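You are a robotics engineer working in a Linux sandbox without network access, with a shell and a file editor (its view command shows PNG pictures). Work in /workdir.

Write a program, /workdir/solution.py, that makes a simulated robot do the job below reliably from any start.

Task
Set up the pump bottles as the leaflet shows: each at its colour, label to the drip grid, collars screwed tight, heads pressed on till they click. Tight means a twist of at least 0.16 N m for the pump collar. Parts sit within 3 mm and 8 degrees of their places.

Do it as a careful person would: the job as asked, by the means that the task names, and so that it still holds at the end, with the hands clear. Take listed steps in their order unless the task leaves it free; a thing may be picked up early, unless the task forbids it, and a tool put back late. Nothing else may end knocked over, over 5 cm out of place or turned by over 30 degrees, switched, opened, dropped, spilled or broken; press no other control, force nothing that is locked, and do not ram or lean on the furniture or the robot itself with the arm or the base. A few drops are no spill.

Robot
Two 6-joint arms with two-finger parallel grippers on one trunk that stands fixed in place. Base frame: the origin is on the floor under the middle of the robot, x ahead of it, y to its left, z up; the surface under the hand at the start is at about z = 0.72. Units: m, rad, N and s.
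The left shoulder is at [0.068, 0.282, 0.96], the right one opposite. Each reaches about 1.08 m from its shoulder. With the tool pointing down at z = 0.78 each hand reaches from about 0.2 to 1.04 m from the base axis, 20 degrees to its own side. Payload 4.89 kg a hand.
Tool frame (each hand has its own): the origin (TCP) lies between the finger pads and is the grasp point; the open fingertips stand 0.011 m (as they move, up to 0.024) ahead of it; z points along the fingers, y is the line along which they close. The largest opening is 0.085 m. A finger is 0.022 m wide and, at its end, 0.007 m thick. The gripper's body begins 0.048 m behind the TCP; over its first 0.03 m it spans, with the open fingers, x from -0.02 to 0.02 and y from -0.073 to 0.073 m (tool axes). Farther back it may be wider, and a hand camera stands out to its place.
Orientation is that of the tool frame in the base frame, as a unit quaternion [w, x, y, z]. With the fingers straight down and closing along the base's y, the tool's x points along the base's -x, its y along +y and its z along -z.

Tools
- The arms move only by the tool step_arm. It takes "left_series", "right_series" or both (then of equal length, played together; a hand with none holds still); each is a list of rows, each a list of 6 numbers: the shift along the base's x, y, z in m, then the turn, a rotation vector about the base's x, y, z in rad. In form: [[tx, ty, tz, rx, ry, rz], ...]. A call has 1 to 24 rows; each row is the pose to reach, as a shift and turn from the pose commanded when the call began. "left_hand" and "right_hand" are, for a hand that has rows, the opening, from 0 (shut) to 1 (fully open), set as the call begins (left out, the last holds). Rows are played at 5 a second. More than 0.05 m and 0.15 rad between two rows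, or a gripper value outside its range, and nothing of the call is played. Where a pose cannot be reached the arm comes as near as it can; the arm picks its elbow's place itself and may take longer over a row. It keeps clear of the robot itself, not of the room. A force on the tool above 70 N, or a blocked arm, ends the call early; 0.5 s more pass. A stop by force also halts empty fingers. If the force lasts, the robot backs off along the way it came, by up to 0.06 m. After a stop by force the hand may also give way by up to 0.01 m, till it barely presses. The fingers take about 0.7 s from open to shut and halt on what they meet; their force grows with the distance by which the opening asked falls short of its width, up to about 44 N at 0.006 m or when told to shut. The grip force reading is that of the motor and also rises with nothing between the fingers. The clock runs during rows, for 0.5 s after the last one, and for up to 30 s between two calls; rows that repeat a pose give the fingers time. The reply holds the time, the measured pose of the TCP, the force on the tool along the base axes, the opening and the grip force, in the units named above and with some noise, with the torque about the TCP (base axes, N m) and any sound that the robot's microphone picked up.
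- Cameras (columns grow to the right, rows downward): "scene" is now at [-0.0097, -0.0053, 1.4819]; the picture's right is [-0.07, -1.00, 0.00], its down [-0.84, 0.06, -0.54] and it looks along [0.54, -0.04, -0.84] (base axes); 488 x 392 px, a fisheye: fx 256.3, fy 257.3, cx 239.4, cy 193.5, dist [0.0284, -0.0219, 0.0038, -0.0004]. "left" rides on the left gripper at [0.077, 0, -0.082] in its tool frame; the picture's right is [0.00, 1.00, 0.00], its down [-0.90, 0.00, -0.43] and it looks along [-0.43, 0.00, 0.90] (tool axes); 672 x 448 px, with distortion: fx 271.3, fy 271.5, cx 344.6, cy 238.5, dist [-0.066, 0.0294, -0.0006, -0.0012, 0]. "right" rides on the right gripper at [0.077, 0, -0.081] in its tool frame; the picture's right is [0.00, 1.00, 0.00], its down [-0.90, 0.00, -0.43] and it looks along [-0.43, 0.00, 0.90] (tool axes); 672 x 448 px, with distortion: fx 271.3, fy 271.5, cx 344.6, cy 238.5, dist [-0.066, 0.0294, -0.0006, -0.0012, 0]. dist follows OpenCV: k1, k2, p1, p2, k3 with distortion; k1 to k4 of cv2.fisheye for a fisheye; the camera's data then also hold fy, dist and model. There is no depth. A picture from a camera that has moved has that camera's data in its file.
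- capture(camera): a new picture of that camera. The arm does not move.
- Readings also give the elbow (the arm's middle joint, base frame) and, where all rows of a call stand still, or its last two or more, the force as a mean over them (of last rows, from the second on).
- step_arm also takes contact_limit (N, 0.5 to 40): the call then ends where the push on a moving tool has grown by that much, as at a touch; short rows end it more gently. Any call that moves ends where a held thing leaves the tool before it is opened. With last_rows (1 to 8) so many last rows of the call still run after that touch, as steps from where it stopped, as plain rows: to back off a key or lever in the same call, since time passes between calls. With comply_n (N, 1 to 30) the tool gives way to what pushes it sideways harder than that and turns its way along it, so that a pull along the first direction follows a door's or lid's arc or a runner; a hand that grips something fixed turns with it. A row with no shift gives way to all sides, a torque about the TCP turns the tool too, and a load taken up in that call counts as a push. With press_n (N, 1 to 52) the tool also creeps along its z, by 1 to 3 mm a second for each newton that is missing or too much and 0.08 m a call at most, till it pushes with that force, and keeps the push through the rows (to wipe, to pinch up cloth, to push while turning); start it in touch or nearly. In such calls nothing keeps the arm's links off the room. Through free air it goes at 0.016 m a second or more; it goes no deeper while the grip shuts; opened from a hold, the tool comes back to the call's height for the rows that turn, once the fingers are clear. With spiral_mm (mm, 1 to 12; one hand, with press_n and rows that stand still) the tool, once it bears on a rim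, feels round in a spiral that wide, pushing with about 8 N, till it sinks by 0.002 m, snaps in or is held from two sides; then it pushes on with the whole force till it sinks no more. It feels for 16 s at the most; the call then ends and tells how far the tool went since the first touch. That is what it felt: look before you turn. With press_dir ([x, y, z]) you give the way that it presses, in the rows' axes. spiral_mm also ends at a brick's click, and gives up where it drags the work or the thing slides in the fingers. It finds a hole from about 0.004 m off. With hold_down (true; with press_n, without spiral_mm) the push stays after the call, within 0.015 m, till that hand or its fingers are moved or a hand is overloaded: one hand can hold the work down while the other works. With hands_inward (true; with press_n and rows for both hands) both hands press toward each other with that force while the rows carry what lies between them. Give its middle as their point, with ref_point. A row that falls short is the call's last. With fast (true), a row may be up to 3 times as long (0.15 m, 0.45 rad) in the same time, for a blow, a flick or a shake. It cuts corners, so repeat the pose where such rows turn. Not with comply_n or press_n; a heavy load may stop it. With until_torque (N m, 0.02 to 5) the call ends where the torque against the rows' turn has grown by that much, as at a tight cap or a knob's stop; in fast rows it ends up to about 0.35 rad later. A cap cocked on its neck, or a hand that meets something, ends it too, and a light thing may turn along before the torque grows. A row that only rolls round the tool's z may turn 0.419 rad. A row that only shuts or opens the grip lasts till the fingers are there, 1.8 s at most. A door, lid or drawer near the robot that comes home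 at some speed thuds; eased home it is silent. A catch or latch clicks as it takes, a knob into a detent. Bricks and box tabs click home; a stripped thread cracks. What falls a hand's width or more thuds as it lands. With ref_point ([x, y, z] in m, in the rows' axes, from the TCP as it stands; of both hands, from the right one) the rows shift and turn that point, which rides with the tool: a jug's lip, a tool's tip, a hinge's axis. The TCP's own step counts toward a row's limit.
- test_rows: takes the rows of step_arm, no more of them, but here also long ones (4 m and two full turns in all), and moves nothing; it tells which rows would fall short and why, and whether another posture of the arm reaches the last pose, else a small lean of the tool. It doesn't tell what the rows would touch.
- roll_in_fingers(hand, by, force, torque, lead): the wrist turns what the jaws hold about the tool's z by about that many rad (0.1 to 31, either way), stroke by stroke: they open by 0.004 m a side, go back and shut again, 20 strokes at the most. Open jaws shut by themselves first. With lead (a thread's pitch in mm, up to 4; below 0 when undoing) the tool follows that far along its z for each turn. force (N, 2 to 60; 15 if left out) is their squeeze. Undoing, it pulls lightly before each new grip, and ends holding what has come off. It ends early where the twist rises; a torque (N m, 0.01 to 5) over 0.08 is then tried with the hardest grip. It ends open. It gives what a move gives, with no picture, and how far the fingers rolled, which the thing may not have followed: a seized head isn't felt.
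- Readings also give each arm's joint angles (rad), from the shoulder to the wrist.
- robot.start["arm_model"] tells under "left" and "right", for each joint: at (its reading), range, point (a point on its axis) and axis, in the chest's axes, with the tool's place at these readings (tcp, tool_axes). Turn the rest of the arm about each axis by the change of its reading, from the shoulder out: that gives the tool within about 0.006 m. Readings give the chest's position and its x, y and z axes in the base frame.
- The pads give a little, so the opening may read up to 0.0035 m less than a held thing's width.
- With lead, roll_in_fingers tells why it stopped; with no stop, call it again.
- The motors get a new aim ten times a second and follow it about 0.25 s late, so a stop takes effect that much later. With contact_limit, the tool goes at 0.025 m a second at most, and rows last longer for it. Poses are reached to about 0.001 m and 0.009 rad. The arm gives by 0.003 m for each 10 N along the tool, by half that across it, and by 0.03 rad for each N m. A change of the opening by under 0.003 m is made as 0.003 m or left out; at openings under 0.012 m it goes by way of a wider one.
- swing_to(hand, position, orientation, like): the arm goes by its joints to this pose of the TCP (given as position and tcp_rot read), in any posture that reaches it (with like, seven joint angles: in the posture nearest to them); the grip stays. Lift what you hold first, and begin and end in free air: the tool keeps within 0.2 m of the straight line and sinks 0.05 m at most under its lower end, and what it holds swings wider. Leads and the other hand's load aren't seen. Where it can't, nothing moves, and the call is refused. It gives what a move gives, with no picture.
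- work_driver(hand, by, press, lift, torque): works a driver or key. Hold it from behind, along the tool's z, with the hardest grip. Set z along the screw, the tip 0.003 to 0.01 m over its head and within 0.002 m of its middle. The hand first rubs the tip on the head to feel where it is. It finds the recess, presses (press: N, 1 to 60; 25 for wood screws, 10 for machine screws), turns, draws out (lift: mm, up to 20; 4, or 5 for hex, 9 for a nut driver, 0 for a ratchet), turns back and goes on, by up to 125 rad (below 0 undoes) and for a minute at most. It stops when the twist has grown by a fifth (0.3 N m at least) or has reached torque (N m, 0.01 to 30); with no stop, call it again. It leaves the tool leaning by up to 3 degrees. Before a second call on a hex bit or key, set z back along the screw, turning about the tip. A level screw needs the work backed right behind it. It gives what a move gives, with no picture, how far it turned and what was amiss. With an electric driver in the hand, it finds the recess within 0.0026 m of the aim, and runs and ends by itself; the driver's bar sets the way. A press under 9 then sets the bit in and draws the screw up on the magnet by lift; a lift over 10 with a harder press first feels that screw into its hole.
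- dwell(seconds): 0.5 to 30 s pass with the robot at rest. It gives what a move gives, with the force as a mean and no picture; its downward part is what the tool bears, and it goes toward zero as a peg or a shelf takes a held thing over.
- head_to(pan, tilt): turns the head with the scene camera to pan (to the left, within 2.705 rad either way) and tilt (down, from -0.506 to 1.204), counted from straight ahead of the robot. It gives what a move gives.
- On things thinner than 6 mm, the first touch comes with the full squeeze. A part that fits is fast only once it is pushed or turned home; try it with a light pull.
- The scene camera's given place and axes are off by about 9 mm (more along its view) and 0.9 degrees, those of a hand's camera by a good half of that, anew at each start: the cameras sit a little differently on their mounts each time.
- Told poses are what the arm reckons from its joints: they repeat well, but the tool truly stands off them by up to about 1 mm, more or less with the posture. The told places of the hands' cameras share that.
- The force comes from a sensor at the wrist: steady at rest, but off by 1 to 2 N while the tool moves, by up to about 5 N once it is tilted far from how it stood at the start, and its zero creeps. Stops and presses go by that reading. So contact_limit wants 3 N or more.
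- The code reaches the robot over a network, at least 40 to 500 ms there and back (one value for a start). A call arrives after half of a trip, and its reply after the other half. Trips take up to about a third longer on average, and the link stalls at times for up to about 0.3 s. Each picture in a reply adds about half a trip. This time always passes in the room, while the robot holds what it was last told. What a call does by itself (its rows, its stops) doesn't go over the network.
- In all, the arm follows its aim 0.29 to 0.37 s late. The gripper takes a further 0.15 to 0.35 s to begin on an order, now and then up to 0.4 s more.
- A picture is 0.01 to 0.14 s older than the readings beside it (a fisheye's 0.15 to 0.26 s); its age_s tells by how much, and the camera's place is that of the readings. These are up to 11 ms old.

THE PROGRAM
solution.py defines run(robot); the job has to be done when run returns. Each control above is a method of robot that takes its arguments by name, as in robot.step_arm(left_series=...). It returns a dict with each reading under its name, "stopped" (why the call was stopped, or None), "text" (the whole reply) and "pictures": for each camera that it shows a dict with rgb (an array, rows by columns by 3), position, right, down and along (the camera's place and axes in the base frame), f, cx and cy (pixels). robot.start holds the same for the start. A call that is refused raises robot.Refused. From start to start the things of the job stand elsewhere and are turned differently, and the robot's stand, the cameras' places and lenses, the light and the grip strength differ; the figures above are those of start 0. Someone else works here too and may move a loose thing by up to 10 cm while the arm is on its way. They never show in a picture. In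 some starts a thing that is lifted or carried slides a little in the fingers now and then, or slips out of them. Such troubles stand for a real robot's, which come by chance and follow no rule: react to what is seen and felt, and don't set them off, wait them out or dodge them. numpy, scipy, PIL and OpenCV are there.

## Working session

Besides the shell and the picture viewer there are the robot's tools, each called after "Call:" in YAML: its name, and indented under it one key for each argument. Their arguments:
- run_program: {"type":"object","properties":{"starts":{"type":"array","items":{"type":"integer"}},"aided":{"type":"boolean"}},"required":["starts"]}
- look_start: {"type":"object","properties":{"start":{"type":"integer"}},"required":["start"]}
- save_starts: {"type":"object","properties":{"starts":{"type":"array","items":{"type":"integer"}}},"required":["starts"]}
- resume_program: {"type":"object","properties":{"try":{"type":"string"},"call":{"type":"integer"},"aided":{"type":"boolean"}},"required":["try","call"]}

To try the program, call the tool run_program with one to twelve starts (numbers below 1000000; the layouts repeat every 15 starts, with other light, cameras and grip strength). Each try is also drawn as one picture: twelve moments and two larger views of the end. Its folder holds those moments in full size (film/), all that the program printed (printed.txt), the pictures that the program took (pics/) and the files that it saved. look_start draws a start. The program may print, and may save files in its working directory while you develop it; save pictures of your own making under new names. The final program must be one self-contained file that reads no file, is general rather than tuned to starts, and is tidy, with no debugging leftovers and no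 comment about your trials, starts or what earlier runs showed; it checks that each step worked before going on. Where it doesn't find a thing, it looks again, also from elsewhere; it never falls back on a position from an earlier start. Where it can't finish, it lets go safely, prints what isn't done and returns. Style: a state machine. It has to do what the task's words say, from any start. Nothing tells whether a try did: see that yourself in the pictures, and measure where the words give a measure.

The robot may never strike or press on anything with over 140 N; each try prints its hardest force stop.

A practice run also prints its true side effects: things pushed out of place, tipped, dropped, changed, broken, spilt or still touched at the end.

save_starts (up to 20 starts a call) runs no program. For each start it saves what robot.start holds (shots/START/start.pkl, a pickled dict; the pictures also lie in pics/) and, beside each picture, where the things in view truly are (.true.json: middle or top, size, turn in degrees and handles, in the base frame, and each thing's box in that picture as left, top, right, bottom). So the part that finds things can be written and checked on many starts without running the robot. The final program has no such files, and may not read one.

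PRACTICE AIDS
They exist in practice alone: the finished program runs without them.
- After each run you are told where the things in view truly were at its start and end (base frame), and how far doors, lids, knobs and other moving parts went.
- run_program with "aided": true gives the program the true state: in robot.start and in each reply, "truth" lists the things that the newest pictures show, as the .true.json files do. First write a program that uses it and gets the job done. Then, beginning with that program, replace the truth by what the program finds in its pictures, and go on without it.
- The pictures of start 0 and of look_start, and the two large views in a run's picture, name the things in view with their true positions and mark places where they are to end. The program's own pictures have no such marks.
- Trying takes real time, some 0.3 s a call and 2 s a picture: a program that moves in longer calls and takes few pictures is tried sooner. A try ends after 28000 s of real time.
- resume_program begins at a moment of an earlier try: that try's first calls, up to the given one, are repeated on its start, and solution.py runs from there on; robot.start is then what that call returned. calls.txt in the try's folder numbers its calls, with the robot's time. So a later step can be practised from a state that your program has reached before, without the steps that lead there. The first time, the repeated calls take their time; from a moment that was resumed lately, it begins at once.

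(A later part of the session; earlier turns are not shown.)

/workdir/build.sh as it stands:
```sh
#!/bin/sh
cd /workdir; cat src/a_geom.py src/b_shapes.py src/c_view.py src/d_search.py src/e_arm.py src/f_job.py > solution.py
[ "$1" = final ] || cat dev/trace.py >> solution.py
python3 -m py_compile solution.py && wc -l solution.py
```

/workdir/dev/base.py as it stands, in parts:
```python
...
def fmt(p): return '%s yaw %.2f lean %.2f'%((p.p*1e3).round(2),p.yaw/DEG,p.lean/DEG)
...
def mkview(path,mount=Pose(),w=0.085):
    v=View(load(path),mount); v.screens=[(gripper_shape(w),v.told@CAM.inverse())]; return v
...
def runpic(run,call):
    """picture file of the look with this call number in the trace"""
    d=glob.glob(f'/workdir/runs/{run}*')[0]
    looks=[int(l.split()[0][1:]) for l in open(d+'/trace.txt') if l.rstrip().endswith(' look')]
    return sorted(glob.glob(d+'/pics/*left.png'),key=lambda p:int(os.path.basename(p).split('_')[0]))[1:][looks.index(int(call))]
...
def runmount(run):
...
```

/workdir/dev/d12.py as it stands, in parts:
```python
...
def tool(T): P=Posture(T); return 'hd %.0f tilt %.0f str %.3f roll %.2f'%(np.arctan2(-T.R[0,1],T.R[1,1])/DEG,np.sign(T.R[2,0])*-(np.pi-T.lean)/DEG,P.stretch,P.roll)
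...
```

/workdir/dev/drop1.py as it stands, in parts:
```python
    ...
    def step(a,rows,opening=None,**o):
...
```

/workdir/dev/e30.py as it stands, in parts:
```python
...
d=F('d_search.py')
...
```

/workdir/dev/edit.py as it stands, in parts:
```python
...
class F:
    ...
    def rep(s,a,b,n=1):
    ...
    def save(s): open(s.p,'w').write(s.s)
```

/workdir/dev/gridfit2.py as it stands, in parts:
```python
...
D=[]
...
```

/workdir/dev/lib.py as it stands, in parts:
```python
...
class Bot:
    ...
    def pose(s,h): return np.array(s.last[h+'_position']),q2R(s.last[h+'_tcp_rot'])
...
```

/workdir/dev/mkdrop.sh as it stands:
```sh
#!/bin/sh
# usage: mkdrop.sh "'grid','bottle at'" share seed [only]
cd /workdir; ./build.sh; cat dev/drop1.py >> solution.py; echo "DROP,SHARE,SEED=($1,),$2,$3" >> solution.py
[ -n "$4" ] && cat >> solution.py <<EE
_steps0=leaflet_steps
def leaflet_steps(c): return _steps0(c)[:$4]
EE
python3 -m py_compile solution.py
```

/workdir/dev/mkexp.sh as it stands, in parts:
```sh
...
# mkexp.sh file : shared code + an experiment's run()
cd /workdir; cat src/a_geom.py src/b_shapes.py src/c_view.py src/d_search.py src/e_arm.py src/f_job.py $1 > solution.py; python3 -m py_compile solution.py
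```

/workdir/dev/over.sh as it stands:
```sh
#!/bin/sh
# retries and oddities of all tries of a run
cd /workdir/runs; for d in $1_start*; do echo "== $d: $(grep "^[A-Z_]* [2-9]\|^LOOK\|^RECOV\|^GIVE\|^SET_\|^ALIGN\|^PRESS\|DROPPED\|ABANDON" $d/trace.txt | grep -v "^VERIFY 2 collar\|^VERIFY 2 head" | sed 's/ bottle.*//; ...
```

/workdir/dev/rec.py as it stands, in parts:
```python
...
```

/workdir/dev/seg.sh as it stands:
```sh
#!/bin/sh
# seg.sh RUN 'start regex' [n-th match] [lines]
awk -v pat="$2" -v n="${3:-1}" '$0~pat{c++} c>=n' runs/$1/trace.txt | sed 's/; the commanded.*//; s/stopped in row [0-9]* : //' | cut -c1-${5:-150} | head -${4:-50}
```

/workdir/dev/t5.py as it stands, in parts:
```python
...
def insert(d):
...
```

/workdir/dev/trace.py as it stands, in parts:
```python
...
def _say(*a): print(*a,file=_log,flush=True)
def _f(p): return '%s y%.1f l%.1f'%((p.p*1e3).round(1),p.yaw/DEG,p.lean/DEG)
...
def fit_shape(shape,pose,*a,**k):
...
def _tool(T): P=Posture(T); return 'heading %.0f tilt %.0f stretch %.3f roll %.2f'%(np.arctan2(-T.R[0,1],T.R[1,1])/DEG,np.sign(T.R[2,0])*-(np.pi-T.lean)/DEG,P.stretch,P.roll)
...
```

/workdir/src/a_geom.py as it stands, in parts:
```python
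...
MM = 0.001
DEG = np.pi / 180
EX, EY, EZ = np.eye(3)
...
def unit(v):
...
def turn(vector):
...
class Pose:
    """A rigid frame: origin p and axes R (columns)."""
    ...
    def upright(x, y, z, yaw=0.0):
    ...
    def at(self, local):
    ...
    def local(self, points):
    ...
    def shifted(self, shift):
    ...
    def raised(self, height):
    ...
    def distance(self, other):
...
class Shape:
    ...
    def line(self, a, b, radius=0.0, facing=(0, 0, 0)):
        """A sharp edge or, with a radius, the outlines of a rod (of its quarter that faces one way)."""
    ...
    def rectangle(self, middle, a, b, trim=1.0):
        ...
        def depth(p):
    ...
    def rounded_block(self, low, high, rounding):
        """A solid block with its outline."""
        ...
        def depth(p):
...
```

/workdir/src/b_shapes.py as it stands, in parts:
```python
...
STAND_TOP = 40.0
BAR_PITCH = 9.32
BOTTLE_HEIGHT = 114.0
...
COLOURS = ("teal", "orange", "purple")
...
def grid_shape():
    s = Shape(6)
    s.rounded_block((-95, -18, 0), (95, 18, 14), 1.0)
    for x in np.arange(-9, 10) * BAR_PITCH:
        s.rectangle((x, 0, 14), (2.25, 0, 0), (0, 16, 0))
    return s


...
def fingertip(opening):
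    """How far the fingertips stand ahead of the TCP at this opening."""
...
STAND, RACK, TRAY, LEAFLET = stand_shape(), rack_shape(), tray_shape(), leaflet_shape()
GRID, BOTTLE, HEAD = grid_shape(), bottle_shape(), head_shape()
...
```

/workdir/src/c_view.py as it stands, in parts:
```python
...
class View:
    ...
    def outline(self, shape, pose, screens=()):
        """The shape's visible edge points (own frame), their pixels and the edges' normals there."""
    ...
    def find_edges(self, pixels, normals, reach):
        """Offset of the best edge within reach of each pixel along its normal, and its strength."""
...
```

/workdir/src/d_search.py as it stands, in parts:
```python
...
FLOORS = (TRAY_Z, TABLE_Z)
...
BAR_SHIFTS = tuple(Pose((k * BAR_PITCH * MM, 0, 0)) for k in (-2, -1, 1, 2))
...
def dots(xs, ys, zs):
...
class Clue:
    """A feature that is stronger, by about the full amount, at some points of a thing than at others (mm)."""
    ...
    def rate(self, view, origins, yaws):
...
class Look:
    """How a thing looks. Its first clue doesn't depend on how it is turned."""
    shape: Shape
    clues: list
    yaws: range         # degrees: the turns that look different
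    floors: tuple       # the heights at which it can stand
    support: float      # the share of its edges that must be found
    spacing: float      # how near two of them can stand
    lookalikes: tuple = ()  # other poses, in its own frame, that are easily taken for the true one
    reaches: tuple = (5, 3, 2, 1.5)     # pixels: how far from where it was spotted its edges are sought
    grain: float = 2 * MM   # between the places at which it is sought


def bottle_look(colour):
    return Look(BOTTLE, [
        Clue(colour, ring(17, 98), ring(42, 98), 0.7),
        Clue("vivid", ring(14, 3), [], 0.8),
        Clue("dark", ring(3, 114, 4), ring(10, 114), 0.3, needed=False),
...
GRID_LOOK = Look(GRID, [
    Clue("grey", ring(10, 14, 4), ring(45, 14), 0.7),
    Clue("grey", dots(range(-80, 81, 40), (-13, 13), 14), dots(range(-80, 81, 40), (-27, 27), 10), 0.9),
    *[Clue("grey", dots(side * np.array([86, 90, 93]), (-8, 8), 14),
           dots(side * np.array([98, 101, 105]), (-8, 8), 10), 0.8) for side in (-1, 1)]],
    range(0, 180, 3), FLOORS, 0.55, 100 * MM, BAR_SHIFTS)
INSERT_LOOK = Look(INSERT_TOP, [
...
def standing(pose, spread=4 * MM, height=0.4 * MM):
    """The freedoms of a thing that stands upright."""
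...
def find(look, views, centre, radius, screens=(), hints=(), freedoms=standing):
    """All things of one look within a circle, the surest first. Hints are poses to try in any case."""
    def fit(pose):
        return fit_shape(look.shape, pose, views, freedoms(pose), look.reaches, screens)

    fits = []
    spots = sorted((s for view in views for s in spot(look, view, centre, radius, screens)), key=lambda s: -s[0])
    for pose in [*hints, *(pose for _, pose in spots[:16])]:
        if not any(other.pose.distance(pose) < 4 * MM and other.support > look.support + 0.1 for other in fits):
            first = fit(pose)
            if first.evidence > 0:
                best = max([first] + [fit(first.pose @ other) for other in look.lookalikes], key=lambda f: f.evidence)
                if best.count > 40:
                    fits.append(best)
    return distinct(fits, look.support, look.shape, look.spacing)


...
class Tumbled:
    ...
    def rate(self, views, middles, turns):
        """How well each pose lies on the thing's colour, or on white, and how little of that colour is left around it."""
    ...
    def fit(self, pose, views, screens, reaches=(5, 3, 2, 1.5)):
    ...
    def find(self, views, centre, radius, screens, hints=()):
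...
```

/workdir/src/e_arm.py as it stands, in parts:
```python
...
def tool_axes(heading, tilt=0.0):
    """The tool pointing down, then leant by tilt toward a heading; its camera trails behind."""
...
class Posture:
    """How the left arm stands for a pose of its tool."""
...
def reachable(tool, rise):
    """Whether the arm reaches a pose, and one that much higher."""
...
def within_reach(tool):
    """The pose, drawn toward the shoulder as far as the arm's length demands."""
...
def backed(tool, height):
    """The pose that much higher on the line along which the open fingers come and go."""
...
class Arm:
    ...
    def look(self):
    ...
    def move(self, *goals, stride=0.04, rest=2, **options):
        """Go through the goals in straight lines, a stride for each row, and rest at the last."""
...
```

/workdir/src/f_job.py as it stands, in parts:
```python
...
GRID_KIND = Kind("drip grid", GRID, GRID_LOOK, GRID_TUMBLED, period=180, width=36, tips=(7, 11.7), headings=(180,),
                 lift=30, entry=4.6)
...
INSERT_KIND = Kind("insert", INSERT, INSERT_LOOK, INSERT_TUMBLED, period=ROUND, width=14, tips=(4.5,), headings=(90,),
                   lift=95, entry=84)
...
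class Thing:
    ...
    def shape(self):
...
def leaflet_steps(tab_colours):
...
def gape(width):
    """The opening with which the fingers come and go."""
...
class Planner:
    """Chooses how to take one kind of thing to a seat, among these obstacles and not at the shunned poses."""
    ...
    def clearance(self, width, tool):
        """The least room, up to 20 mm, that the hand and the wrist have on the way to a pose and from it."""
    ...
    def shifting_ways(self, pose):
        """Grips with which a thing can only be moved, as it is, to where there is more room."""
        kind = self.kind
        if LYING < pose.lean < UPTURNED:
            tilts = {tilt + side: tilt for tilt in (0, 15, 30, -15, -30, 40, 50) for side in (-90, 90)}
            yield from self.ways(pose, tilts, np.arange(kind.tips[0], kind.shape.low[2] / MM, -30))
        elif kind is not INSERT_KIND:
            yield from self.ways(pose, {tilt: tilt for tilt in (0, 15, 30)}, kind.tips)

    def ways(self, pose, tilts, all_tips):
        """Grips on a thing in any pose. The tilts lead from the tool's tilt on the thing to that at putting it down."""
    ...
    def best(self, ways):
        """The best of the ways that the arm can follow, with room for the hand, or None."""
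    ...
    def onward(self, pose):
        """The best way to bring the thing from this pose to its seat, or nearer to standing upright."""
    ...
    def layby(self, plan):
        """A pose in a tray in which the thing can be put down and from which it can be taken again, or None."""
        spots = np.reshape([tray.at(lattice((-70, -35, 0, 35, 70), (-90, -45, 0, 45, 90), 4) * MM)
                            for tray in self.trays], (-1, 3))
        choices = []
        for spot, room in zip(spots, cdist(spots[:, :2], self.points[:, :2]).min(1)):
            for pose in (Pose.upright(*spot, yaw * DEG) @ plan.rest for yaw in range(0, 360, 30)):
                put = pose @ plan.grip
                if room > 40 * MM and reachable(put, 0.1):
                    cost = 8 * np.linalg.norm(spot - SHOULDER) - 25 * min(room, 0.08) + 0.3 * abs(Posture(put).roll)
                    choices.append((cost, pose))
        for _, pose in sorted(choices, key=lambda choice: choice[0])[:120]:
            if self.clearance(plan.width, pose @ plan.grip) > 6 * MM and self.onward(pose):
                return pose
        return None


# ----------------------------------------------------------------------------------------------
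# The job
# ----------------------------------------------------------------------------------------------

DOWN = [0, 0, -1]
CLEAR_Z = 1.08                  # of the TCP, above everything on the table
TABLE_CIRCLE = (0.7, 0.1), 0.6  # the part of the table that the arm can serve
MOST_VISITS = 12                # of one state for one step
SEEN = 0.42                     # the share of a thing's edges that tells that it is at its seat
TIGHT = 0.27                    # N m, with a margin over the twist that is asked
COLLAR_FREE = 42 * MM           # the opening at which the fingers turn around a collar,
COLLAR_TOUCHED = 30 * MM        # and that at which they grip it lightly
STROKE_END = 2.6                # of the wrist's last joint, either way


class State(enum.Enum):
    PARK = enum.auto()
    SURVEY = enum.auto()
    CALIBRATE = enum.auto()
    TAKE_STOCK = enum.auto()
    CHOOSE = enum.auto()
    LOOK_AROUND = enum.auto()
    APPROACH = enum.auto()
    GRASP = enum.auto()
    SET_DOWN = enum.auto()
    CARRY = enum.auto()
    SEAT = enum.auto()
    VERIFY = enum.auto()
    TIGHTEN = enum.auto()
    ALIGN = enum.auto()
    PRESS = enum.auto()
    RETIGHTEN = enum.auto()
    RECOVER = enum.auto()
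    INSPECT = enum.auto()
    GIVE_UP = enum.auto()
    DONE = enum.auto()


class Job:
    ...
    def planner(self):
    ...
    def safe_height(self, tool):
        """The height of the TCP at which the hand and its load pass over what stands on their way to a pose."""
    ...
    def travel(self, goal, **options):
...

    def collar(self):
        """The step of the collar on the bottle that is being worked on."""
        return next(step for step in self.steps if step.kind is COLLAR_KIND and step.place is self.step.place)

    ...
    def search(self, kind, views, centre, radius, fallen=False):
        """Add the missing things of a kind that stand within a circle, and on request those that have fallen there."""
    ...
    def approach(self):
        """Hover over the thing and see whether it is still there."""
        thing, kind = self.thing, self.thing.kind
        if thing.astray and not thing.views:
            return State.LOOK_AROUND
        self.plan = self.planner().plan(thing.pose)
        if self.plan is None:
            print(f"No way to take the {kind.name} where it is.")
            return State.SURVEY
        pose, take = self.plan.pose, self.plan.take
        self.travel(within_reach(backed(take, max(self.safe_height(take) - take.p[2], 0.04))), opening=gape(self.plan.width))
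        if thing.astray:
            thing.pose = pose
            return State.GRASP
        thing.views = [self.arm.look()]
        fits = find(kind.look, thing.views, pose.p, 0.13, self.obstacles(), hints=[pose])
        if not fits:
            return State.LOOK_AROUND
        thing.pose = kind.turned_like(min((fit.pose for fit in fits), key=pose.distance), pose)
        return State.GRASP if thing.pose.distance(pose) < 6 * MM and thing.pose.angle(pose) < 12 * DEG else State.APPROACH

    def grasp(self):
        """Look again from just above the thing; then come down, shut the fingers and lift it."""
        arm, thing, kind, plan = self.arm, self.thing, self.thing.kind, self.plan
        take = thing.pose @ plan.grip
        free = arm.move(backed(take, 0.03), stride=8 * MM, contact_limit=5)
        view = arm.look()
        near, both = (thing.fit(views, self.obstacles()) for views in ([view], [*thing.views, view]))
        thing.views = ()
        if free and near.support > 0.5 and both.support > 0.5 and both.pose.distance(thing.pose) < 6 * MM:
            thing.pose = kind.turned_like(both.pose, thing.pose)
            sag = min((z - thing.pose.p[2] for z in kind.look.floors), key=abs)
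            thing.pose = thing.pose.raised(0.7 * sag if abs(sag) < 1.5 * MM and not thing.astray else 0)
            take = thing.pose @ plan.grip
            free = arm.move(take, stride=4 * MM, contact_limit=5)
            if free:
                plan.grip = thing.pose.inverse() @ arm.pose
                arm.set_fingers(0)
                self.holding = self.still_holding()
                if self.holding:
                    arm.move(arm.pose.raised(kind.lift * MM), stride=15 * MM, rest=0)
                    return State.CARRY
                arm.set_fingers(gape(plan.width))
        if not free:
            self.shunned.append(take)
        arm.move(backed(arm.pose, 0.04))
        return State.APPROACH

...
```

```bash
cd /workdir && cat > dev/gridfit3.py <<'E'
src=open('/workdir/dev/gridfit2.py').read().split('for r in')[0]; exec(src)
def model(l,w,h,r,pitch,bz,bw,bl):
    s=Shape(4); s.rounded_block((-l,-w,0),(l,w,h),r); s.nf=len(s.points)
    for x in np.arange(-9,10)*pitch: s.rectangle((x,0,max(bz,h-0.1)),(bw,0,0),(0,bl,0))
    return s
def total(x):
    s=model(*x); e=[];sd=[];b=[]
    for run,V,P in D:
        P=fit_shape(s,P,V[:2],standing(P,height=0.5*MM),(2,1.5)).pose
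        for v in V:
            pts,px,nr=v.outline(s,P)
            if not len(px): continue
            off,st=v.find_edges(px,nr,2); ok=np.exp(-(off/0.6)**2)*(st>7); end=np.abs(pts[:,0])>(x[0]-x[3]-0.2)*MM; side=~end&(np.abs(pts[:,1])>(x[1]-x[3]-0.1)*MM)&(np.abs(np.abs(pts[:,1])-x[7]*MM)>1e-7)
            e+=list(ok[end]); sd+=list(ok[side]); b+=list(ok[~end&~side])
    return np.array([np.mean(e),np.mean(sd),np.mean(b)])
x=np.array([94,18,14,2,9.32,14,2.25,15.5]); st=np.array([0.5,0.2,0.5,0.5,0.02,0.4,0.15,0]); best=total(x); print(x,best.round(3))
for it in range(3):
    for i in range(7):
        for sg in (1,-1):
            while True:
                y=x.copy(); y[i]+=sg*st[i]; t=total(y)
                if t.sum()>best.sum()+0.002: x,best=y,t; print(x.round(2),best.round(3),flush=True)
                else: break
    st*=0.6
E
time python3 dev/gridfit3.py; grep -h -A8 '"drip grid"' shots/0/pics/*scene.true.json | head -30
```

```text
[94.   18.   14.    2.    9.32 14.    2.25 15.5 ] [0.567 0.703 0.711]
[94.   18.2  14.    2.    9.32 14.    2.25 15.5 ] [0.574 0.721 0.708]
[94.   18.2  14.    2.5   9.32 14.    2.25 15.5 ] [0.595 0.737 0.71 ]
[94.   18.2  14.    2.5   9.32 13.6   2.25 15.5 ] [0.594 0.745 0.709]
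[94.   18.2  14.    2.5   9.32 13.6   2.4  15.5 ] [0.598 0.746 0.726]
[94.   18.2  13.7   2.5   9.32 13.6   2.4  15.5 ] [0.596 0.758 0.726]
[94.   18.2  13.7   2.8   9.32 13.6   2.4  15.5 ] [0.601 0.757 0.726]
[94.   18.2  13.7   2.8   9.31 13.6   2.4  15.5 ] [0.592 0.769 0.73 ]
[94.   18.2  13.7   2.8   9.31 13.6   2.31 15.5 ] [0.601 0.769 0.728]
[93.82 18.2  13.7   2.8   9.31 13.6   2.31 15.5 ] [0.599 0.772 0.73 ]
[93.82 18.2  13.7   2.62  9.31 13.6   2.31 15.5 ] [0.607 0.773 0.73 ]
[93.82 18.2  13.7   2.44  9.31 13.6   2.31 15.5 ] [0.614 0.77  0.729]
[93.82 18.2  13.7   2.44  9.3  13.6   2.31 15.5 ] [0.62  0.776 0.729]
[93.82 18.2  13.7   2.44  9.3  13.6   2.36 15.5 ] [0.622 0.775 0.733]
{"time_s": 0.0, "things": [{"name": "bamboo bottle stand", "centre": [0.717, 0.12, 0.74], "size": [0.234, 0.138, 0.04], "yaw": -105.0, "tilt": 0, "foot_top_z": [0.72, 0.76], "box": [161, 125, 226, 165]}, {"name": "teal bottle", "centre": [1.03, 0.301, 0.781], "size": [0.045, 0.045, 0.114], "yaw": -129.0, "tilt": 0, "foot_top_z": [0.724, 0.838], "box": [150, 84, 165, 109]}, {"name": "pump insert", "centre": [0.604, -0.129, 0.786], "size": [0.024, 0.024, 0.115], "yaw": -134.0, "tilt": 0, "foot_top_z": [0.729, 0.844], "box": [256, 143, 262, 164]}, {"name": "orange bottle", "centre": [0.984, 0.244, 0.781], "size": [0.045, 0.045, 0.114], "yaw": -129.0, "tilt": 0, "foot_top_z": [0.724, 0.838], "box": [161, 87, 179, 112]}, {"name": "pump insert", "centre": [0.559, -0.176, 0.786], "size": [0.024, 0.024, 0.115], "yaw": -134.0, "tilt": 0, "foot_top_z": [0.729, 0.844], "box": [271, 152, 278, 173]}, {"name": "purple bottle", "centre": [1.075, 0.357, 0.781], "size": [0.045, 0.045, 0.114], "yaw": -129.0, "tilt": 0, "foot_top_z": [0.724, 0.838], "box": [141, 80, 157, 104]}, {"name": "pump insert", "centre":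 [0.513, -0.222, 0.786], "size": [0.024, 0.024, 0.115], "yaw": -134.0, "tilt": 0, "foot_top_z": [0.729, 0.844], "box": [285, 162, 293, 182]}, {"name": "drip grid", "centre": [0.936, 0.376, 0.731], "size": [0.19, 0.036, 0.014], "yaw": -129.0, "tilt": 0, "foot_top_z": [0.724, 0.738], "box": [137, 110, 160, 128]}, {"name": "pump collar", "centre": [0.542, -0.064, 0.732], "size": [0.032, 0.032, 0.017], "yaw": -134.0, "tilt": 0, "foot_top_z": [0.724, 0.741], "box": [238, 173, 247, 182]}, {"name": "pump head", "centre": [0.485, -0.009, 0.733], "size": [0.021, 0.04, 0.018], "yaw": -134.0, "tilt": 0, "foot_top_z": [0.724, 0.741]}, {"name": "pump collar", "centre": [0.509, -0.116, 0.732], "size": [0.032, 0.032, 0.017], "yaw": 106.0, "tilt": 0, "foot_top_z": [0.724, 0.741], "box": [252, 179, 262, 188]}, {"name": "pump head", "centre": [0.437, -0.057, 0.733], "size": [0.021, 0.04, 0.018], "yaw": -134.0, "tilt": 0, "foot_top_z": [0.724, 0.741]}, {"name": "pump collar", "centre": [0.447, -0.162, 0.732], "size": [0.032, 0.032, 0.017], "yaw": -134.0, "tilt": 0, "foot_top_z": [0.724, 0.741], "box": [268, 194, 276, 204]}, {"name": "pump head", "centre": [0.39, -0.106, 0.733], "size": [0.021, 0.04, 0.018], "yaw": -134.0, "tilt": 0, "foot_top_z": [0.724, 0.741]}, {"name": "pump parts tray", "centre": [0.498, -0.116, 0.766], "size": [0.24, 0.28, 0.093], "yaw": -134.0, "tilt": 0, "foot_top_z": [0.72, 0.813], "box": [208, 143, 304, 233]}]}
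real	0m38.788s
user	0m38.713s
sys	0m0.236s
```

```bash
cd /workdir && cat > dev/gridfit4.py <<'E'
src=open('/workdir/dev/gridfit2.py').read().split('for r in')[0]; exec(src)
def model(fs,es,bs=6):
    s=Shape(fs); s.rounded_block((-94,-18.1,0),(94,18.1,13.8),2.5)
    if es:
        s.spacing=es*MM
        for side,up in itertools.product((-1,1),(-1,1)): s.line((side*91.5,-15,6.9+up*4.4),(side*91.5,15,6.9+up*4.4),2.5,unit(np.array([side,0,up])))
    s.spacing=bs*MM
    for x in np.arange(-9,10)*9.31: s.rectangle((x,0,13.8),(2.35,0,0),(0,15.5,0))
    return s
for name,s in (('old',GRID),('6',model(6,0)),('3',model(3,0)),('6+2',model(6,2)),('6+1',model(6,1)),('6+2 b10',model(6,2,10))):
    out=[]
    for run,V,P in D:
        row=[]
        for v in V[:1]+V[2:]:
            f=[fit_shape(s,q,[v],standing(q)) for q in (P@Pose((k*9.31*MM,0,0)) for k in (0,-1,1))]
            if f[0].count>100: row.append((f[0].support,f[0].evidence-max(f[1].evidence,f[2].evidence)))
        out.append(row)
    print(name,'support %.2f'%np.mean([r[0][0] for r in out]),'hover',np.sort([round(r[0][1]) for r in out]),'survey',np.sort([round(x[1]) for r in out for x in r[1:]])[:8],flush=True)
E
time python3 dev/gridfit4.py
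```

```text
old support 0.95 hover [ 2  7 10 10 10 10 11 12 12 12 15 18 20 22] survey [-1  1  2  3  4  4  4  5]
6 support 0.97 hover [ 7  7  9 12 12 13 13 13 13 13 15 17 18 24] survey [ 1  2  3  3  5  9 10 11]
3 support 0.96 hover [ 4  6  9 14 16 16 16 17 19 20 22 22 25 34] survey [ 4  4  5  5  9 12 14 16]
6+2 support 0.94 hover [-3 -2  6  9 13 18 19 19 24 28 30 34 36 54] survey [-4 -1  1  4  4 15 15 20]
6+1 support 0.92 hover [-12  -6   1  13  13  16  24  27  37  40  43  43  61  90] survey [-8 -7 -2  5  5 16 25 34]
6+2 b10 support 0.93 hover [-6 -5  4  9 10 12 15 18 20 25 30 35 36 49] survey [-7 -3 -1  1  1 14 21 21]
real	0m14.588s
user	0m14.548s
sys	0m0.212s
```

```bash
cd /workdir && python3 - <<'E'
import sys; sys.path.insert(0,'dev')
from edit import F
f=F('b_shapes.py')
f.rep('BAR_PITCH = 9.32','BAR_PITCH = 9.31')
f.rep('''    s.rounded_block((-95, -18, 0), (95, 18, 14), 1.0)
    for x in np.arange(-9, 10) * BAR_PITCH:
        s.rectangle((x, 0, 14), (2.25, 0, 0), (0, 16, 0))
''','''    s.rounded_block((-94, -18.1, 0), (94, 18.1, 13.8), 2.5)
    for x in np.arange(-9, 10) * BAR_PITCH:
        s.rectangle((x, 0, 13.8), (2.35, 0, 0), (0, 15.5, 0))
''')
f.save()
f=F('d_search.py')
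f.rep('''    grain: float = 2 * MM   # between the places at which it is sought
''','''    grain: float = 2 * MM   # between the places at which it is sought
    telltales: tuple = ()   # clues that tell it from its lookalikes, beside its edges

    def merit(self, fit, views):
        return fit.evidence + sum(60 * clue.rate(view, fit.pose.p[None], np.array([fit.pose.yaw]))[0]
                                  for clue in self.telltales for view in views)
''')
f.rep('''    range(0, 180, 3), FLOORS, 0.55, 100 * MM, BAR_SHIFTS)''','''    range(0, 180, 3), FLOORS, 0.55, 100 * MM, BAR_SHIFTS, telltales=(
        Clue("dark", *(dots(np.array([-a, 1 - a, a - 1, a]) * BAR_PITCH, (-8, 0, 8), 13.8) for a in (9.5, 9)), 1),))''')
f.rep('''                best = max([first] + [fit(first.pose @ other) for other in look.lookalikes], key=lambda f: f.evidence)
''','''                alike = [first] + [fit(first.pose @ other) for other in look.lookalikes]
                best = max(alike, key=lambda other: look.merit(other, views))
''')
f.save()
E
cat > dev/gridfit5.py <<'E'
src=open('/workdir/dev/gridfit2.py').read().split('for r in')[0]; exec(src)
out=[];err=[]
for run,V,P in D:
    row=[]
    for v in V[:1]+V[2:]:
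        f=[fit_shape(GRID,q,[v],standing(q)) for q in (P@Pose((k*9.31*MM,0,0)) for k in (0,-1,1,-2,2))]
        m=[GRID_LOOK.merit(x,[v]) for x in f]
        if f[0].count>100: row.append(m[0]-max(m[1:]))
    out.append(row)
    err.append(find(GRID_LOOK,V[:1],P.p,0.13,hints=[P@Pose((9.31*MM,0,0))])[0].pose.distance(P)/MM)
print('hover',np.sort([round(r[0]) for r in out]),'survey',np.sort([round(x) for r in out for x in r[1:]])[:8],np.round(err,1))
run='040_start34'; M=runmount(run)
for c in (23,25,32,34,44,52):
    v=mkview(runpic(run,c),M,0.045); print(c,[(fmt(f.pose),round(f.support,2)) for f in find(GRID_LOOK,[v],(0.88,0.42),0.13)])
E
time python3 dev/gridfit5.py
```

```text
hover [17 19 25 25 26 26 27 27 28 30 31 32 32 41] survey [12 17 26 28 28 31 32 32] [0.2 0.6 0.3 0.3 0.3 0.3 0.2 0.3 0.2 0.3 0.3 0.2 0.3 0.3]
23 [('[860.21 440.7  724.07] yaw 49.92 lean 0.00', np.float64(0.96))]
25 [('[860.09 440.53 724.14] yaw 49.91 lean 0.00', np.float64(0.94))]
32 [('[894.86 415.94 723.93] yaw 50.93 lean 0.00', np.float64(0.93))]
34 [('[894.55 415.87 723.54] yaw 50.79 lean 0.00', np.float64(0.84))]
44 [('[894.03 416.82 723.57] yaw 51.06 lean 0.00', np.float64(0.82))]
52 [('[901.32 402.36 723.64] yaw 50.98 lean 0.00', np.float64(0.92))]
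real	0m14.365s
user	0m14.118s
sys	0m0.398s
```

```bash
cd /workdir && python3 - <<'E'
import sys; sys.path.insert(0,'dev')
from edit import F
f=F('f_job.py')
f.rep('''        elif kind is not INSERT_KIND:
            yield from self.ways(pose, {tilt: tilt for tilt in (0, 15, 30)}, kind.tips)
''','''        elif kind not in (INSERT_KIND, GRID_KIND):
            yield from self.ways(pose, {tilt: tilt for tilt in (0, 15, 30)}, kind.tips)
''')
f.rep('''            if self.clearance(plan.width, pose @ plan.grip) > 6 * MM and self.onward(pose):
                return pose
        return None
''','''            if self.clearance(plan.width, pose @ plan.grip) > 6 * MM and self.onward(pose):
                return pose
        return None

    def free_shifts(self, shape, pose):
        """The level shifts in which a thing runs into nothing, those toward open space first."""
        middle = pose.at(shape.middle)
        points = self.points[np.linalg.norm(self.points - middle, axis=1) < 0.2]

        def overlap(shift):
            return shape.depth(pose.local(points - shift)).max(initial=-1)

        shifts = [turn(EZ * way * DEG) @ EX * length * MM for way in range(0, 360, 20) for length in (20, 40, 60)]
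        allowed = max(overlap(0) + 0.5 * MM, -4 * MM)
        shifts = [shift for shift in shifts if all(overlap(shift * share) < allowed for share in np.linspace(0.1, 1, 10))]
        return sorted(shifts, key=lambda shift: -cdist([middle + shift + EZ * 40 * MM], points).min(initial=1))

    def drag(self, shape, pose):
        """A pose in which the shut fingertips bear on a low thing, and a shift after which it can be taken; or None."""
        middle, skin = pose.at(shape.middle), pose.at(shape.skin)
        top = np.r_[middle[:2], skin[np.linalg.norm((skin - middle)[:, :2], axis=1) < 11 * MM, 2].max()]
        touches = [Pose(top + EZ * 11 * MM * np.sin(tilt), tool_axes(heading, tilt)) @ Pose(-EZ * fingertip(0))
                   for tilt in np.array([0, 15, 30]) * DEG for heading in np.arange(0, 360, 15) * DEG]
        choices = []
        for shift in self.free_shifts(shape, pose)[:10] if np.ptp(skin[:, 2]) < 60 * MM else ():
            usable = (touch for touch in touches if all(reachable(end, 0.04) and abs(Posture(end).roll) < 2.2
                                                        and self.clearance(0, end) > 8 * MM
                                                        for end in (touch, touch.shifted(shift))))
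            plan = self.plan(pose.shifted(shift))
            if plan:
                choices += [(plan.cost + np.linalg.norm(shift) / 0.04, touch, shift) for touch in itertools.islice(usable, 1)]
        return min(choices, key=lambda choice: choice[0])[1:] if choices else None
''')
f.rep('''    APPROACH = enum.auto()
''','''    APPROACH = enum.auto()
    DRAG = enum.auto()
''')
f.rep('''        if self.plan is None:
            print(f"No way to take the {kind.name} where it is.")
            return State.SURVEY
        pose, take = self.plan.pose, self.plan.take
        self.travel(within_reach(backed(take, max(self.safe_height(take) - take.p[2], 0.04))), opening=gape(self.plan.width))
''','''        if self.plan is None:
            return State.DRAG if thing.views else State.LOOK_AROUND
        pose = self.plan.pose
        self.hover(self.plan.take, gape(self.plan.width))
''')
f.rep('''    def collar(self):
''','''    def hover(self, tool, opening):
        """Go to where the fingers can come down to a pose."""
        self.travel(within_reach(backed(tool, max(self.safe_height(tool) - tool.p[2], 0.04))), opening=opening)

    def collar(self):
''')
f.rep('''    def grasp(self):
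''','''    def drag(self):
        """The hand has no room to take the thing: bear on it with the shut fingertips and slide it into the open."""
        arm, thing = self.arm, self.thing
        way = self.planner().drag(thing.shape, thing.pose)
        if way is None:
            print(f"No way to take the {thing.kind.name} where it is.")
            return State.SURVEY
        touch, shift = way
        self.hover(touch, 0)
        if arm.move(backed(touch, 0.01), stride=8 * MM, contact_limit=5):
            if not arm.move(touch.raised(-5 * MM), stride=2 * MM, contact_limit=3):
                arm.step(np.outer(np.linspace(-0.2, 1, 20).clip(0), np.r_[shift, 0, 0, 0]), press_n=8, press_dir=DOWN)
                thing.pose = thing.pose.shifted(shift)
        arm.move(backed(arm.pose, 0.04), stride=0.01)
        thing.views = ()
        return State.APPROACH

    def grasp(self):
''')
f.save()
E
cat >> dev/trace.py <<'E'
_drag=Planner.drag
def _drag2(s,shape,pose):
    t=_time.process_time(); _pd[0]+=1; p=_drag(s,shape,pose); _pd[0]-=1
    _say('    drag %.1fs'%(_time.process_time()-t),_f(pose),p and _tool(p[0])+' shift %s'%(p[1]*1e3).round())
    return p
Planner.drag=_drag2
E
cat > dev/d20.py <<'E'
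exec(open('/workdir/dev/base.py').read()); exec(open('/workdir/src/f_job.py').read())
U=lambda x,y,z,a: Pose.upright(x*MM,y*MM,z*MM,a*DEG)
stand=U(706,196,720,-118)
obs=[(STAND,stand),(TRAY,U(458.5,-16.5,720,42.8)),(TRAY,U(905.5,402.3,720,49.9)),(LEAFLET,U(804,36.8,720,-138.9))]+[(BOTTLE,U(*b,724,-129)) for b in ((951.5,364.1),(905.2,308.5),(998.4,419.6))]
P=Planner(GRID_KIND,stand@leaflet_steps(COLOURS)[0].seat,obs,[])
for pose in (U(894.8,416,724,51),U(901.3,402.4,724,51),U(915,390,724,51),U(885,425,724,75)):
    t=time.time(); p=P.plan(pose); d=P.drag(GRID,pose); print(p and (p.cost,p.room),time.time()-t,d and (fmt(d[0]),Posture(d[0]).roll,P.clearance(0,d[0]),d[1]*1e3))
E
python3 dev/d20.py
```

```text
None 3.1035685539245605 ('[894.8  416.   761.86] yaw 0.00 lean 180.00', np.float64(-0.15642152126793052), np.float64(0.008149379554000469), array([-20.        ,  34.64101615,   0.        ]))
None 4.072871923446655 ('[901.3  402.4  761.86] yaw 0.00 lean 180.00', np.float64(-0.9244044904153514), np.float64(0.014132012191461527), array([-30.64177772,  25.71150439,   0.        ]))
None 4.969909191131592 ('[910.6  394.4  763.89] yaw -45.00 lean 165.00', np.float64(-0.9592990537903665), np.float64(0.010248756788657516), array([-45.96266659,  38.56725658,   0.        ]))
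(np.float64(5.141788129850843), np.float64(0.011613005426544977)) 1.3364317417144775 ('[885.   425.   761.86] yaw 0.00 lean 180.00', np.float64(-0.16920453473370337), np.float64(0.017167442189652472), array([-3.47296355, 19.69615506,  0.        ]))
```

```bash
cd /workdir && cat dev/drop1.py; dev/mkdrop.sh "'none'" 0 0 4
```

```text
# ---- dev: let chosen things go once somewhere on their way, as if they had slipped out
_rng=[None]; _dropped=set(); _carry0,_give0=Job.carry,Job.give_up
def _carry(s):
    if _rng[0] is None: _rng[0]=np.random.default_rng(int(abs(s.stand.p[0])*1e7)%100000+SEED)
    rng=_rng[0]
    if s.step.name in _dropped or not any(k in s.step.name for k in DROP): return _carry0(s)
    _dropped.add(s.step.name)
    if rng.random()>SHARE: return _carry0(s)
    orig=Arm.step
    def step(a,rows,opening=None,**o):
        Arm.step=orig; rows=np.array(rows); k=int(rng.integers(0,max(len(rows)-4,1)))
        if k: orig(a,rows[:k])
        orig(a,rows[k:k+4]-(rows[k-1] if k else 0),opening=gape(s.plan.width))
        orig(a,np.zeros((1,6)),opening=0.0)
        _say('DROPPED at row',k,'of',len(rows)); raise Stopped('forced drop')
    Arm.step=step
    return _carry0(s)
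def _give(s):
    _give0(s)
    if s.step is None or s.step.done: return State.DONE
    waiting=[x for x in s.steps if not x.done]; step=s.step if s.step in waiting else waiting[0]
    _say('ABANDONED',step.name); print('ABANDONED',step.name)
    s.steps=[x for x in s.steps if x is not step and not (x.place is step.place and not x.done)]
    s.visits.clear(); s.shunned.clear(); return State.SURVEY
Job.carry,Job.give_up=_carry,_give
2015 solution.py
```

Call:
run_program:
  starts: [34]

```text
start 34: the program ran to its end; ended at 253 s after 102 calls; force stops 0; side effects: none; picture: runs/041_start34/film.png
truly, at the start (base frame, m): bamboo bottle stand middle [0.706, 0.196, 0.74], turned -118.0 degrees; teal bottle middle [0.953, 0.365, 0.781], turned -130.0 degrees; pump insert middle [0.565, -0.035, 0.786], turned -137.0 degrees; orange bottle middle [0.907, 0.309, 0.781], turned -130.0 degrees; pump insert middle [0.517, -0.079, 0.786], turned -137.0 degrees; purple bottle middle [1.0, 0.42, 0.781], turned -130.0 degrees; pump insert middle [0.47, -0.123, 0.786], turned -137.0 degrees; drip grid middle [0.862, 0.442, 0.731], turned -130.0 degrees; pump collar middle [0.506, 0.034, 0.732], turned -137.0 degrees; pump head middle [0.452, 0.092, 0.733], turned -137.0 degrees; pump collar middle [0.456, -0.013, 0.732], turned -137.0 degrees; pump head middle [0.402, 0.046, 0.733], turned -137.0 degrees; pump collar middle [0.406, -0.059, 0.732], turned -137.0 degrees; pump head middle [0.352, 0.0, 0.733], turned -137.0 degrees; pump parts tray middle [0.46, -0.016, 0.766], turned -137.0 degrees; pump bottle leaflet middle [0.868, -0.035, 0.853], turned -139.0 degrees
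truly, at the end (base frame, m): bamboo bottle stand middle [0.702, 0.197, 0.74], turned -120.0 degrees; teal bottle middle [0.768, 0.246, 0.789], turned -120.0 degrees; pump insert middle [0.565, -0.035, 0.786], turned -137.0 degrees; orange bottle middle [0.73, 0.181, 0.789], turned -121.0 degrees; pump insert middle [0.517, -0.079, 0.786], turned -137.0 degrees; purple bottle middle [0.693, 0.116, 0.789], turned -121.0 degrees; pump insert middle [0.47, -0.123, 0.786], turned -137.0 degrees; drip grid middle [0.665, 0.219, 0.739], turned -120.0 degrees; pump collar middle [0.506, 0.034, 0.732], turned -137.0 degrees; pump head middle [0.452, 0.092, 0.733], turned -137.0 degrees; pump collar middle [0.456, -0.013, 0.732], turned -137.0 degrees; pump head middle [0.402, 0.046, 0.733], turned -137.0 degrees; pump collar middle [0.406, -0.059, 0.732], turned -137.0 degrees; pump head middle [0.352, 0.0, 0.733], turned -137.0 degrees; pump bottle leaflet middle [0.868, -0.035, 0.853], turned -139.0 degrees
The pump bottles are set up.
```

```bash
cd /workdir && sed -n '/CHOOSE 1/,$p' runs/041_start34/trace.txt | cut -c1-170 | awk 'NR<=62' ; dev/over.sh 041; grep -n 'STAND+' runs/041_start34/trace.txt | tail -22 | cut -c1-120
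```

```text
CHOOSE 1 
APPROACH 1 drip grid in its frame
    plan 0.1s [859.7 440.8 723.9] y49.9 l0.0 heading 50 tilt -0 stretch 0.690 roll 0.68 cost 0.7 w 36.0
  #22 t75 r16 o=45  [859.9 440.5 887.7] j0.68 F [0.3, 1.3, 0.4] Tz 0.01 o45.1 
  #23 look
    find GRID 0.4s [860.3 440.7 724. ] y-130.1 l0.0 n298 s0.95
GRASP 1 drip grid in its frame
  #24 t81 r16  conta=5 [861.  440.9 784.3] j0.68 F [0.2, 1.0, 0.4] Tz 0.03 o45.1 
  #25 look
    fit GRID d [ 0.2 -0.4 -0.5] [0. 0. 0.] n 298 s 0.96
    fit GRID d [ 0.1 -0.3 -0.5] [0.  0.  0.1] n 596 s 0.92
  #26 t85 r10  conta=5 [860.9 441.  753.7] j0.68 F [-0.3, 0.2, 1.0] Tz 0.01 o45.1 
  #27 t87 r1 o=0  [860.9 441.  753.9] j0.68 F [0.1, 0.1, 1.3] Tz 0.01 o36.1 
  #28 t88 r3   [860.6 440.8 783.3] j0.68 F [-0.7, 1.3, -0.6] Tz -0.02 o36.1 
CARRY 1 drip grid in its frame
  #29 t92 r14   [666.5 215.7 892.7] j1.19 F [0.2, 0.8, -0.1] Tz 0.00 o36.1 
  #30 look
    load GRID d [ 0.3 -0.4  0.3] [-0.   0.3  0. ] n 288 firm 0.88 best 0.88
    fit STAND+0 d [-0.  -0.3 -0.2] [ 0.   0.  -0.1] n 270 s 0.95
SEAT 1 drip grid in its frame
  #31 t95 r5   [666.4 215.3 775.8] j1.19 F [0.4, 0.6, 0.4] Tz 0.01 o36.1 
  #32 look
    load GRID d [0.  0.  0.1] [-0. -0.  0.] n 288 firm 0.88 best 0.88
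    fit STAND+0 d [ 0.4 -0.  -0.6] [ 0.  0. -0.] n 256 s 0.78
  #33 t97 r4   [667.7 215.7 768.3] j1.19 F [0.2, 0.5, 0.3] Tz 0.02 o36.1 
  #34 t100 r13  conta=4 [667.5 215.5 763.1] j1.20 F [-0.6, 0.5, 0.1] Tz 0.03 o36.1 stopped in row 8 : touch; the commanded pose now lies on the row's line, as far along a
  #35 t102 r4   [667.8 215.2 775.6] j1.20 F [-0.1, 0.9, -0.5] Tz -0.01 o36.1 
SEAT 2 drip grid in its frame
  #36 t103 r3   [666.9 215.4 775.6] j1.20 F [0.2, 0.4, -0.5] Tz 0.00 o36.1 
  #37 look
    load GRID d [0.  0.  0.1] [-0.  0. -0.] n 288 firm 0.87 best 0.87
    fit STAND+0 d [ 0.  -0.2 -0.1] [0. 0. 0.] n 275 s 0.81
  #38 t106 r4   [667.3 216.4 767.8] j1.19 F [-0.3, 1.1, 0.3] Tz 0.01 o36.1 
  #39 t108 r13  conta=4 [667.4 215.8 763.6] j1.19 F [-0.4, 0.7, 0.3] Tz 0.02 o36.1 stopped in row 7 : touch; the commanded pose now lies on the row's line, as far along a
  #40 t126 r3  press=8 spira=2 [663.9 218.  761.6] j1.15 F [-1.2, 0.7, 11.0] Tz 0.31 o36.1 the left tool went since the first touch: [-0.0038, 0.0023, -0.0004]
  #41 t128 r3   [664.2 218.3 762.4] j1.16 F [2.1, 0.1, -0.2] Tz -0.16 o36.1 
  #42 t129 r1 o=45  [664.2 218.2 762.5] j1.16 F [0.8, 0.7, 0.7] Tz -0.01 o44.9 
VERIFY 1 drip grid in its frame
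  #43 t131 r3   [664.1 218.3 802.9] j1.16 F [-0.1, 0.0, 0.3] Tz 0.01 o44.9 
  #44 t136 r20 o=85  [667.  215.1 886.7] j-0.38 F [0.2, 0.6, 0.2] Tz 0.02 o84.7 
  #45 look
    fit STAND+0 d [-3.6  1.1  0. ] [ 0.   0.  -1.5] n 566 s 0.78
    exam GRID d [0.  0.2 1. ] [-0.1 -0.   0.1] n 270 s 0.67
CHOOSE 1 drip grid in its frame
APPROACH 1 orange bottle at its tab
    plan 0.1s [905.2 308.5 723.7] y-129.1 l0.0 heading 1 tilt 20 stretch 0.665 roll -0.01 cost 0.0 w 24.0
  #46 t140 r11 o=33  [893.2 308.9 889.6] j-0.01 F [-0.2, 0.6, 0.9] Tz 0.02 o32.8 
  #47 look
    find BOTTLE 0.3s [904.6 308.  723.4] y-130.2 l0.0 n237 s0.88
GRASP 1 orange bottle at its tab
  #48 t142 r4  conta=5 [894.3 308.2 879.2] j-0.03 F [-0.3, 0.6, 0.9] Tz 0.02 o32.8 
  #49 look
    fit BOTTLE d [ 0.6  0.1 -0.5] [0.  0.  0.1] n 234 s 0.86
    fit BOTTLE d [ 0.5  0.  -0.6] [ 0.  0. -0.] n 471 s 0.85
  #50 t146 r10  conta=5 [900.2 308.2 849. ] j-0.03 F [-1.7, 1.4, 1.2] Tz -0.02 o32.8 
  #51 t147 r1 o=0  [900.1 308.2 849. ] j-0.03 F [-1.5, 0.5, 1.6] Tz 0.01 o23.5 
  #52 t149 r3   [900.1 308.  879.6] j-0.03 F [-0.9, 0.9, -0.2] Tz 0.00 o23.5 
CARRY 1 orange bottle at its tab
  #53 t152 r12   [724.8 178.6 989.5] j0.36 F [-0.4, 0.6, 0.9] Tz 0.01 o23.5 
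  #54 look
    load BOTTLE d [ 0.1  0.4 -0.1] [-0.4  0.1 -0.3] n 182 firm 0.76 best 0.79
    fit STAND+1 d [-0.4  0.9  0.2] [ 0.   0.  -0.1] n 655 s 0.79
== 041_start34: SEAT 2 drip grid;
17:    find STAND+0 0.7s [709.8 192.3 705.3] y-118.1 l0.2 n611 s0.88
18:    find STAND+0 0.3s [708.2 190.9 704.3] y-118.1 l0.1 n543 s0.88
19:    find STAND+0 0.3s 
20:    find STAND+0 0.6s [712.6 190.8 707.6] y-118.1 l0.4 n347 s0.97
21:    find STAND+0 0.6s 
67:    fit STAND+0 d [-0.  -0.3 -0.2] [ 0.   0.  -0.1] n 270 s 0.95
72:    fit STAND+0 d [ 0.4 -0.  -0.6] [ 0.  0. -0.] n 256 s 0.78
80:    fit STAND+0 d [ 0.  -0.2 -0.1] [0. 0. 0.] n 275 s 0.81
90:    fit STAND+0 d [-3.6  1.1  0. ] [ 0.   0.  -1.5] n 566 s 0.78
110:    fit STAND+1 d [-0.4  0.9  0.2] [ 0.   0.  -0.1] n 655 s 0.79
115:    fit STAND+1 d [ 0.1 -0.   0.3] [0. 0. 0.] n 638 s 0.80
124:    fit STAND+1 d [-0.   0.1  0.3] [ 0.  0. -0.] n 797 s 0.70
125:    find STAND+1 0.5s [701.1 196.8 719.1] y-119.9 l0.0 n797 s0.72
145:    fit STAND+2 d [-0.1  0.  -0.1] [0.  0.  0.1] n 635 s 0.83
150:    fit STAND+2 d [0.1 0.1 0.1] [ 0.   0.  -0.1] n 615 s 0.79
159:    fit STAND+2 d [-0.2 -0.2 -0. ] [0. 0. 0.] n 971 s 0.75
160:    find STAND+2 0.7s [700.9 196.7 719.1] y-120.0 l0.0 n971 s0.75
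180:    fit STAND+3 d [0.  0.1 0.1] [0.  0.  0.1] n 1038 s 0.79
185:    fit STAND+3 d [-0.2 -0.3  0. ] [ 0.  0. -0.] n 989 s 0.79
194:    fit STAND+3 d [0.2 0.5 0.1] [ 0.   0.  -0.1] n 1121 s 0.75
195:    find STAND+3 0.9s [700.9 196.9 719.4] y-120.0 l0.0 n1121 s0.74
201:    fit STAND+4 d [ 0.2 -0.1 -0.5] [0.  0.  0.2] n 1098 s 0.80
```

```bash
cd /workdir && python3 - <<'E'
import glob,re
import numpy as np, collections
R=collections.defaultdict(list)
for d in sorted(glob.glob('runs/0[34][019]_start*')):
    if not re.search('0(39|40|41)_',d): continue
    segs=re.split(r'\n(?=[A-Z])',open(d+'/trace.txt').read())
    for i,s in enumerate(segs):
        m=re.match(r'SEAT (\d+) (\w+)',s)
        if not m: continue
        st=[(l,float(re.search(r'\[ *\S+ +\S+ +([\d.]+) *\] j',l)[1])) for l in s.split('\n') if re.search(r'\] j',l)]
        if len(st)<3: continue
        kind={'drip':'grid','teal':'bottle','orange':'bottle','purple':'bottle'}.get(m[2],m[2])
        entry={'grid':4.6,'bottle':28,'insert':84,'collar':43,'head':9}[kind]
        put=st[1][1]-entry-3
        t=[z for l,z in st if 'touch;' in l or l.endswith('touch')]
        if t: R[kind].append('%.1f%s'%(t[0]-put,'*'+d[-2:] if segs[i+1].startswith('SEAT') or m[1]!='1' else ''))
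for k,v in R.items(): print(k,' '.join(sorted(v,key=lambda x:float(x.split('*')[0]))))
E
dev/seg.sh 040_start27 'SEAT 1 collar tight on the teal' 1 42 170
```

```text
SEAT 1 collar tight on the teal bottle
  #156 t369 r3   [857.9  71.8 911.4] j-0.69 F [0.1, 0.2, -0.2] Tz -0.01 o31.2 
  #157 look
    load COLLAR_TOP d [-0.1 -0.  -0.1] [ 0.  -0.1  0. ] n 84 firm 0.87 best 0.93
    fit STAND+7 d [ 0.2  0.1 -0.2] [ 0.  0. -0.] n 1250 s 0.72
    find STAND+7 1.8s [778.1  53.3 718.2] y-144.3 l0.0 n1250 s0.72
    fit BOTTLE+1 d [-0.3 -0.2  0. ] [ 0.   0.  -1.2] n 182 s 0.86
  #158 t373 r4   [856.   71.6 904.1] j-0.69 F [0.0, 0.6, 0.7] Tz -0.01 o31.2 
  #159 t375 r8  conta=4 [856.2  71.5 872.3] j-0.69 F [-0.5, 0.6, 0.6] Tz 0.02 o31.2 
  #160 t377 r20  conta=4 [856.4  71.4 872.3] j-0.69 F [-0.4, 0.7, 0.5] Tz 0.03 o31.2 touch
  #161 t379 r6   [856.1  71.2 911.1] j-0.69 F [-0.2, 0.5, 0.1] Tz -0.01 o31.2 
SEAT 2 collar tight on the teal bottle
  #162 t381 r3   [857.5  71.4 911. ] j-0.69 F [-0.3, 0.2, 0.4] Tz -0.01 o31.2 
  #163 look
    load COLLAR_TOP d [-0.  0. -0.] [ 0.  -0.1  0. ] n 84 firm 0.77 best 0.85
    fit STAND+7 d [-0.1 -0.1 -0.1] [0.  0.  0.1] n 1246 s 0.72
    find STAND+7 2.2s [778.   53.2 718. ] y-144.2 l0.0 n1246 s0.72
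    fit BOTTLE+1 d [-0.3 -0.4  0. ] [ 0.   0.  -1.3] n 179 s 0.84
  #164 t385 r4   [856.1  72.4 904.4] j-0.69 F [0.1, 0.6, 0.1] Tz 0.00 o31.2 
  #165 t388 r8  conta=4 [856.5  72.1 873. ] j-0.69 F [-0.3, 0.2, 0.3] Tz 0.01 o31.2 
  #166 t390 r20  conta=4 [856.6  72.  872.6] j-0.69 F [-0.4, 0.9, 1.2] Tz 0.00 o31.2 touch
  #167 t407 r3  press=8 spira=2 [858.1  71.8 872.4] j-0.70 F [-1.5, 1.6, 8.3] Tz -0.01 o31.2 the left tool went since the first touch: [0.0012, -0.0001, 0.0]
  #168 t409 r6   [858.5  71.5 906.7] j-0.69 F [0.3, 0.8, -0.5] Tz -0.01 o31.2 
SEAT 3 collar tight on the teal bottle
  #169 t411 r3   [857.   72.4 910.5] j-0.69 F [-0.5, 0.6, -0.5] Tz -0.03 o31.2 
  #170 look
    load COLLAR_TOP d [ 0.  0. -0.] [ 0.  -0.1  0. ] n 84 firm 0.83 best 0.83
    fit STAND+7 d [ 0.2 -0.   0.1] [0. 0. 0.] n 1243 s 0.76
    find STAND+7 2.0s [778.2  53.2 718.2] y-144.2 l0.0 n1243 s0.76
    fit BOTTLE+1 d [ 0.2 -0.3  0. ] [ 0.   0.  -0.1] n 176 s 0.91
  #171 t415 r4   [857.2  71.6 904.7] j-0.69 F [-0.6, 0.5, -0.1] Tz -0.02 o31.2 
  #172 t418 r8  conta=4 [856.9  71.3 873.7] j-0.69 F [0.1, 0.6, -0.2] Tz -0.01 o31.2 
  #173 t421 r20  conta=4 [857.3  71.2 866.7] j-0.69 F [-0.6, 0.4, 0.4] Tz 0.00 o31.2 touch
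  #174 t422 r1 o=41  [857.3  71.2 866.7] j-0.69 F [-0.8, 0.0, -0.2] Tz 0.00 o41.4 
VERIFY 1 collar tight on the teal bottle
  #175 t424 r3   [857.6  71.1 906.3] j-0.69 F [0.0, 0.8, -0.3] Tz -0.03 o41.4 
  #176 t426 r5 o=85  [857.8  71.  923.4] j-0.69 F [0.1, 0.6, 0.1] Tz -0.03 o84.7 
  #177 look
    fit STAND+7 d [-0.  -0.1 -0.4] [ 0.  0. -0.] n 1289 s 0.67
    find STAND+7 1.9s [778.2  53.  717.6] y-144.3 l0.0 n1289 s0.68
    fit BOTTLE+1 d [-0.4 -0.1  0. ] [0.  0.  0.3] n 151 s 0.89
    exam COLLAR_TOP d [ 0.   0.  10.2] [0.  0.1 0. ] n 64 s 0.73Traceback (most recent call last):
  File "<stdin>", line 10, in <module>
TypeError: 'NoneType' object is not subscriptable
```

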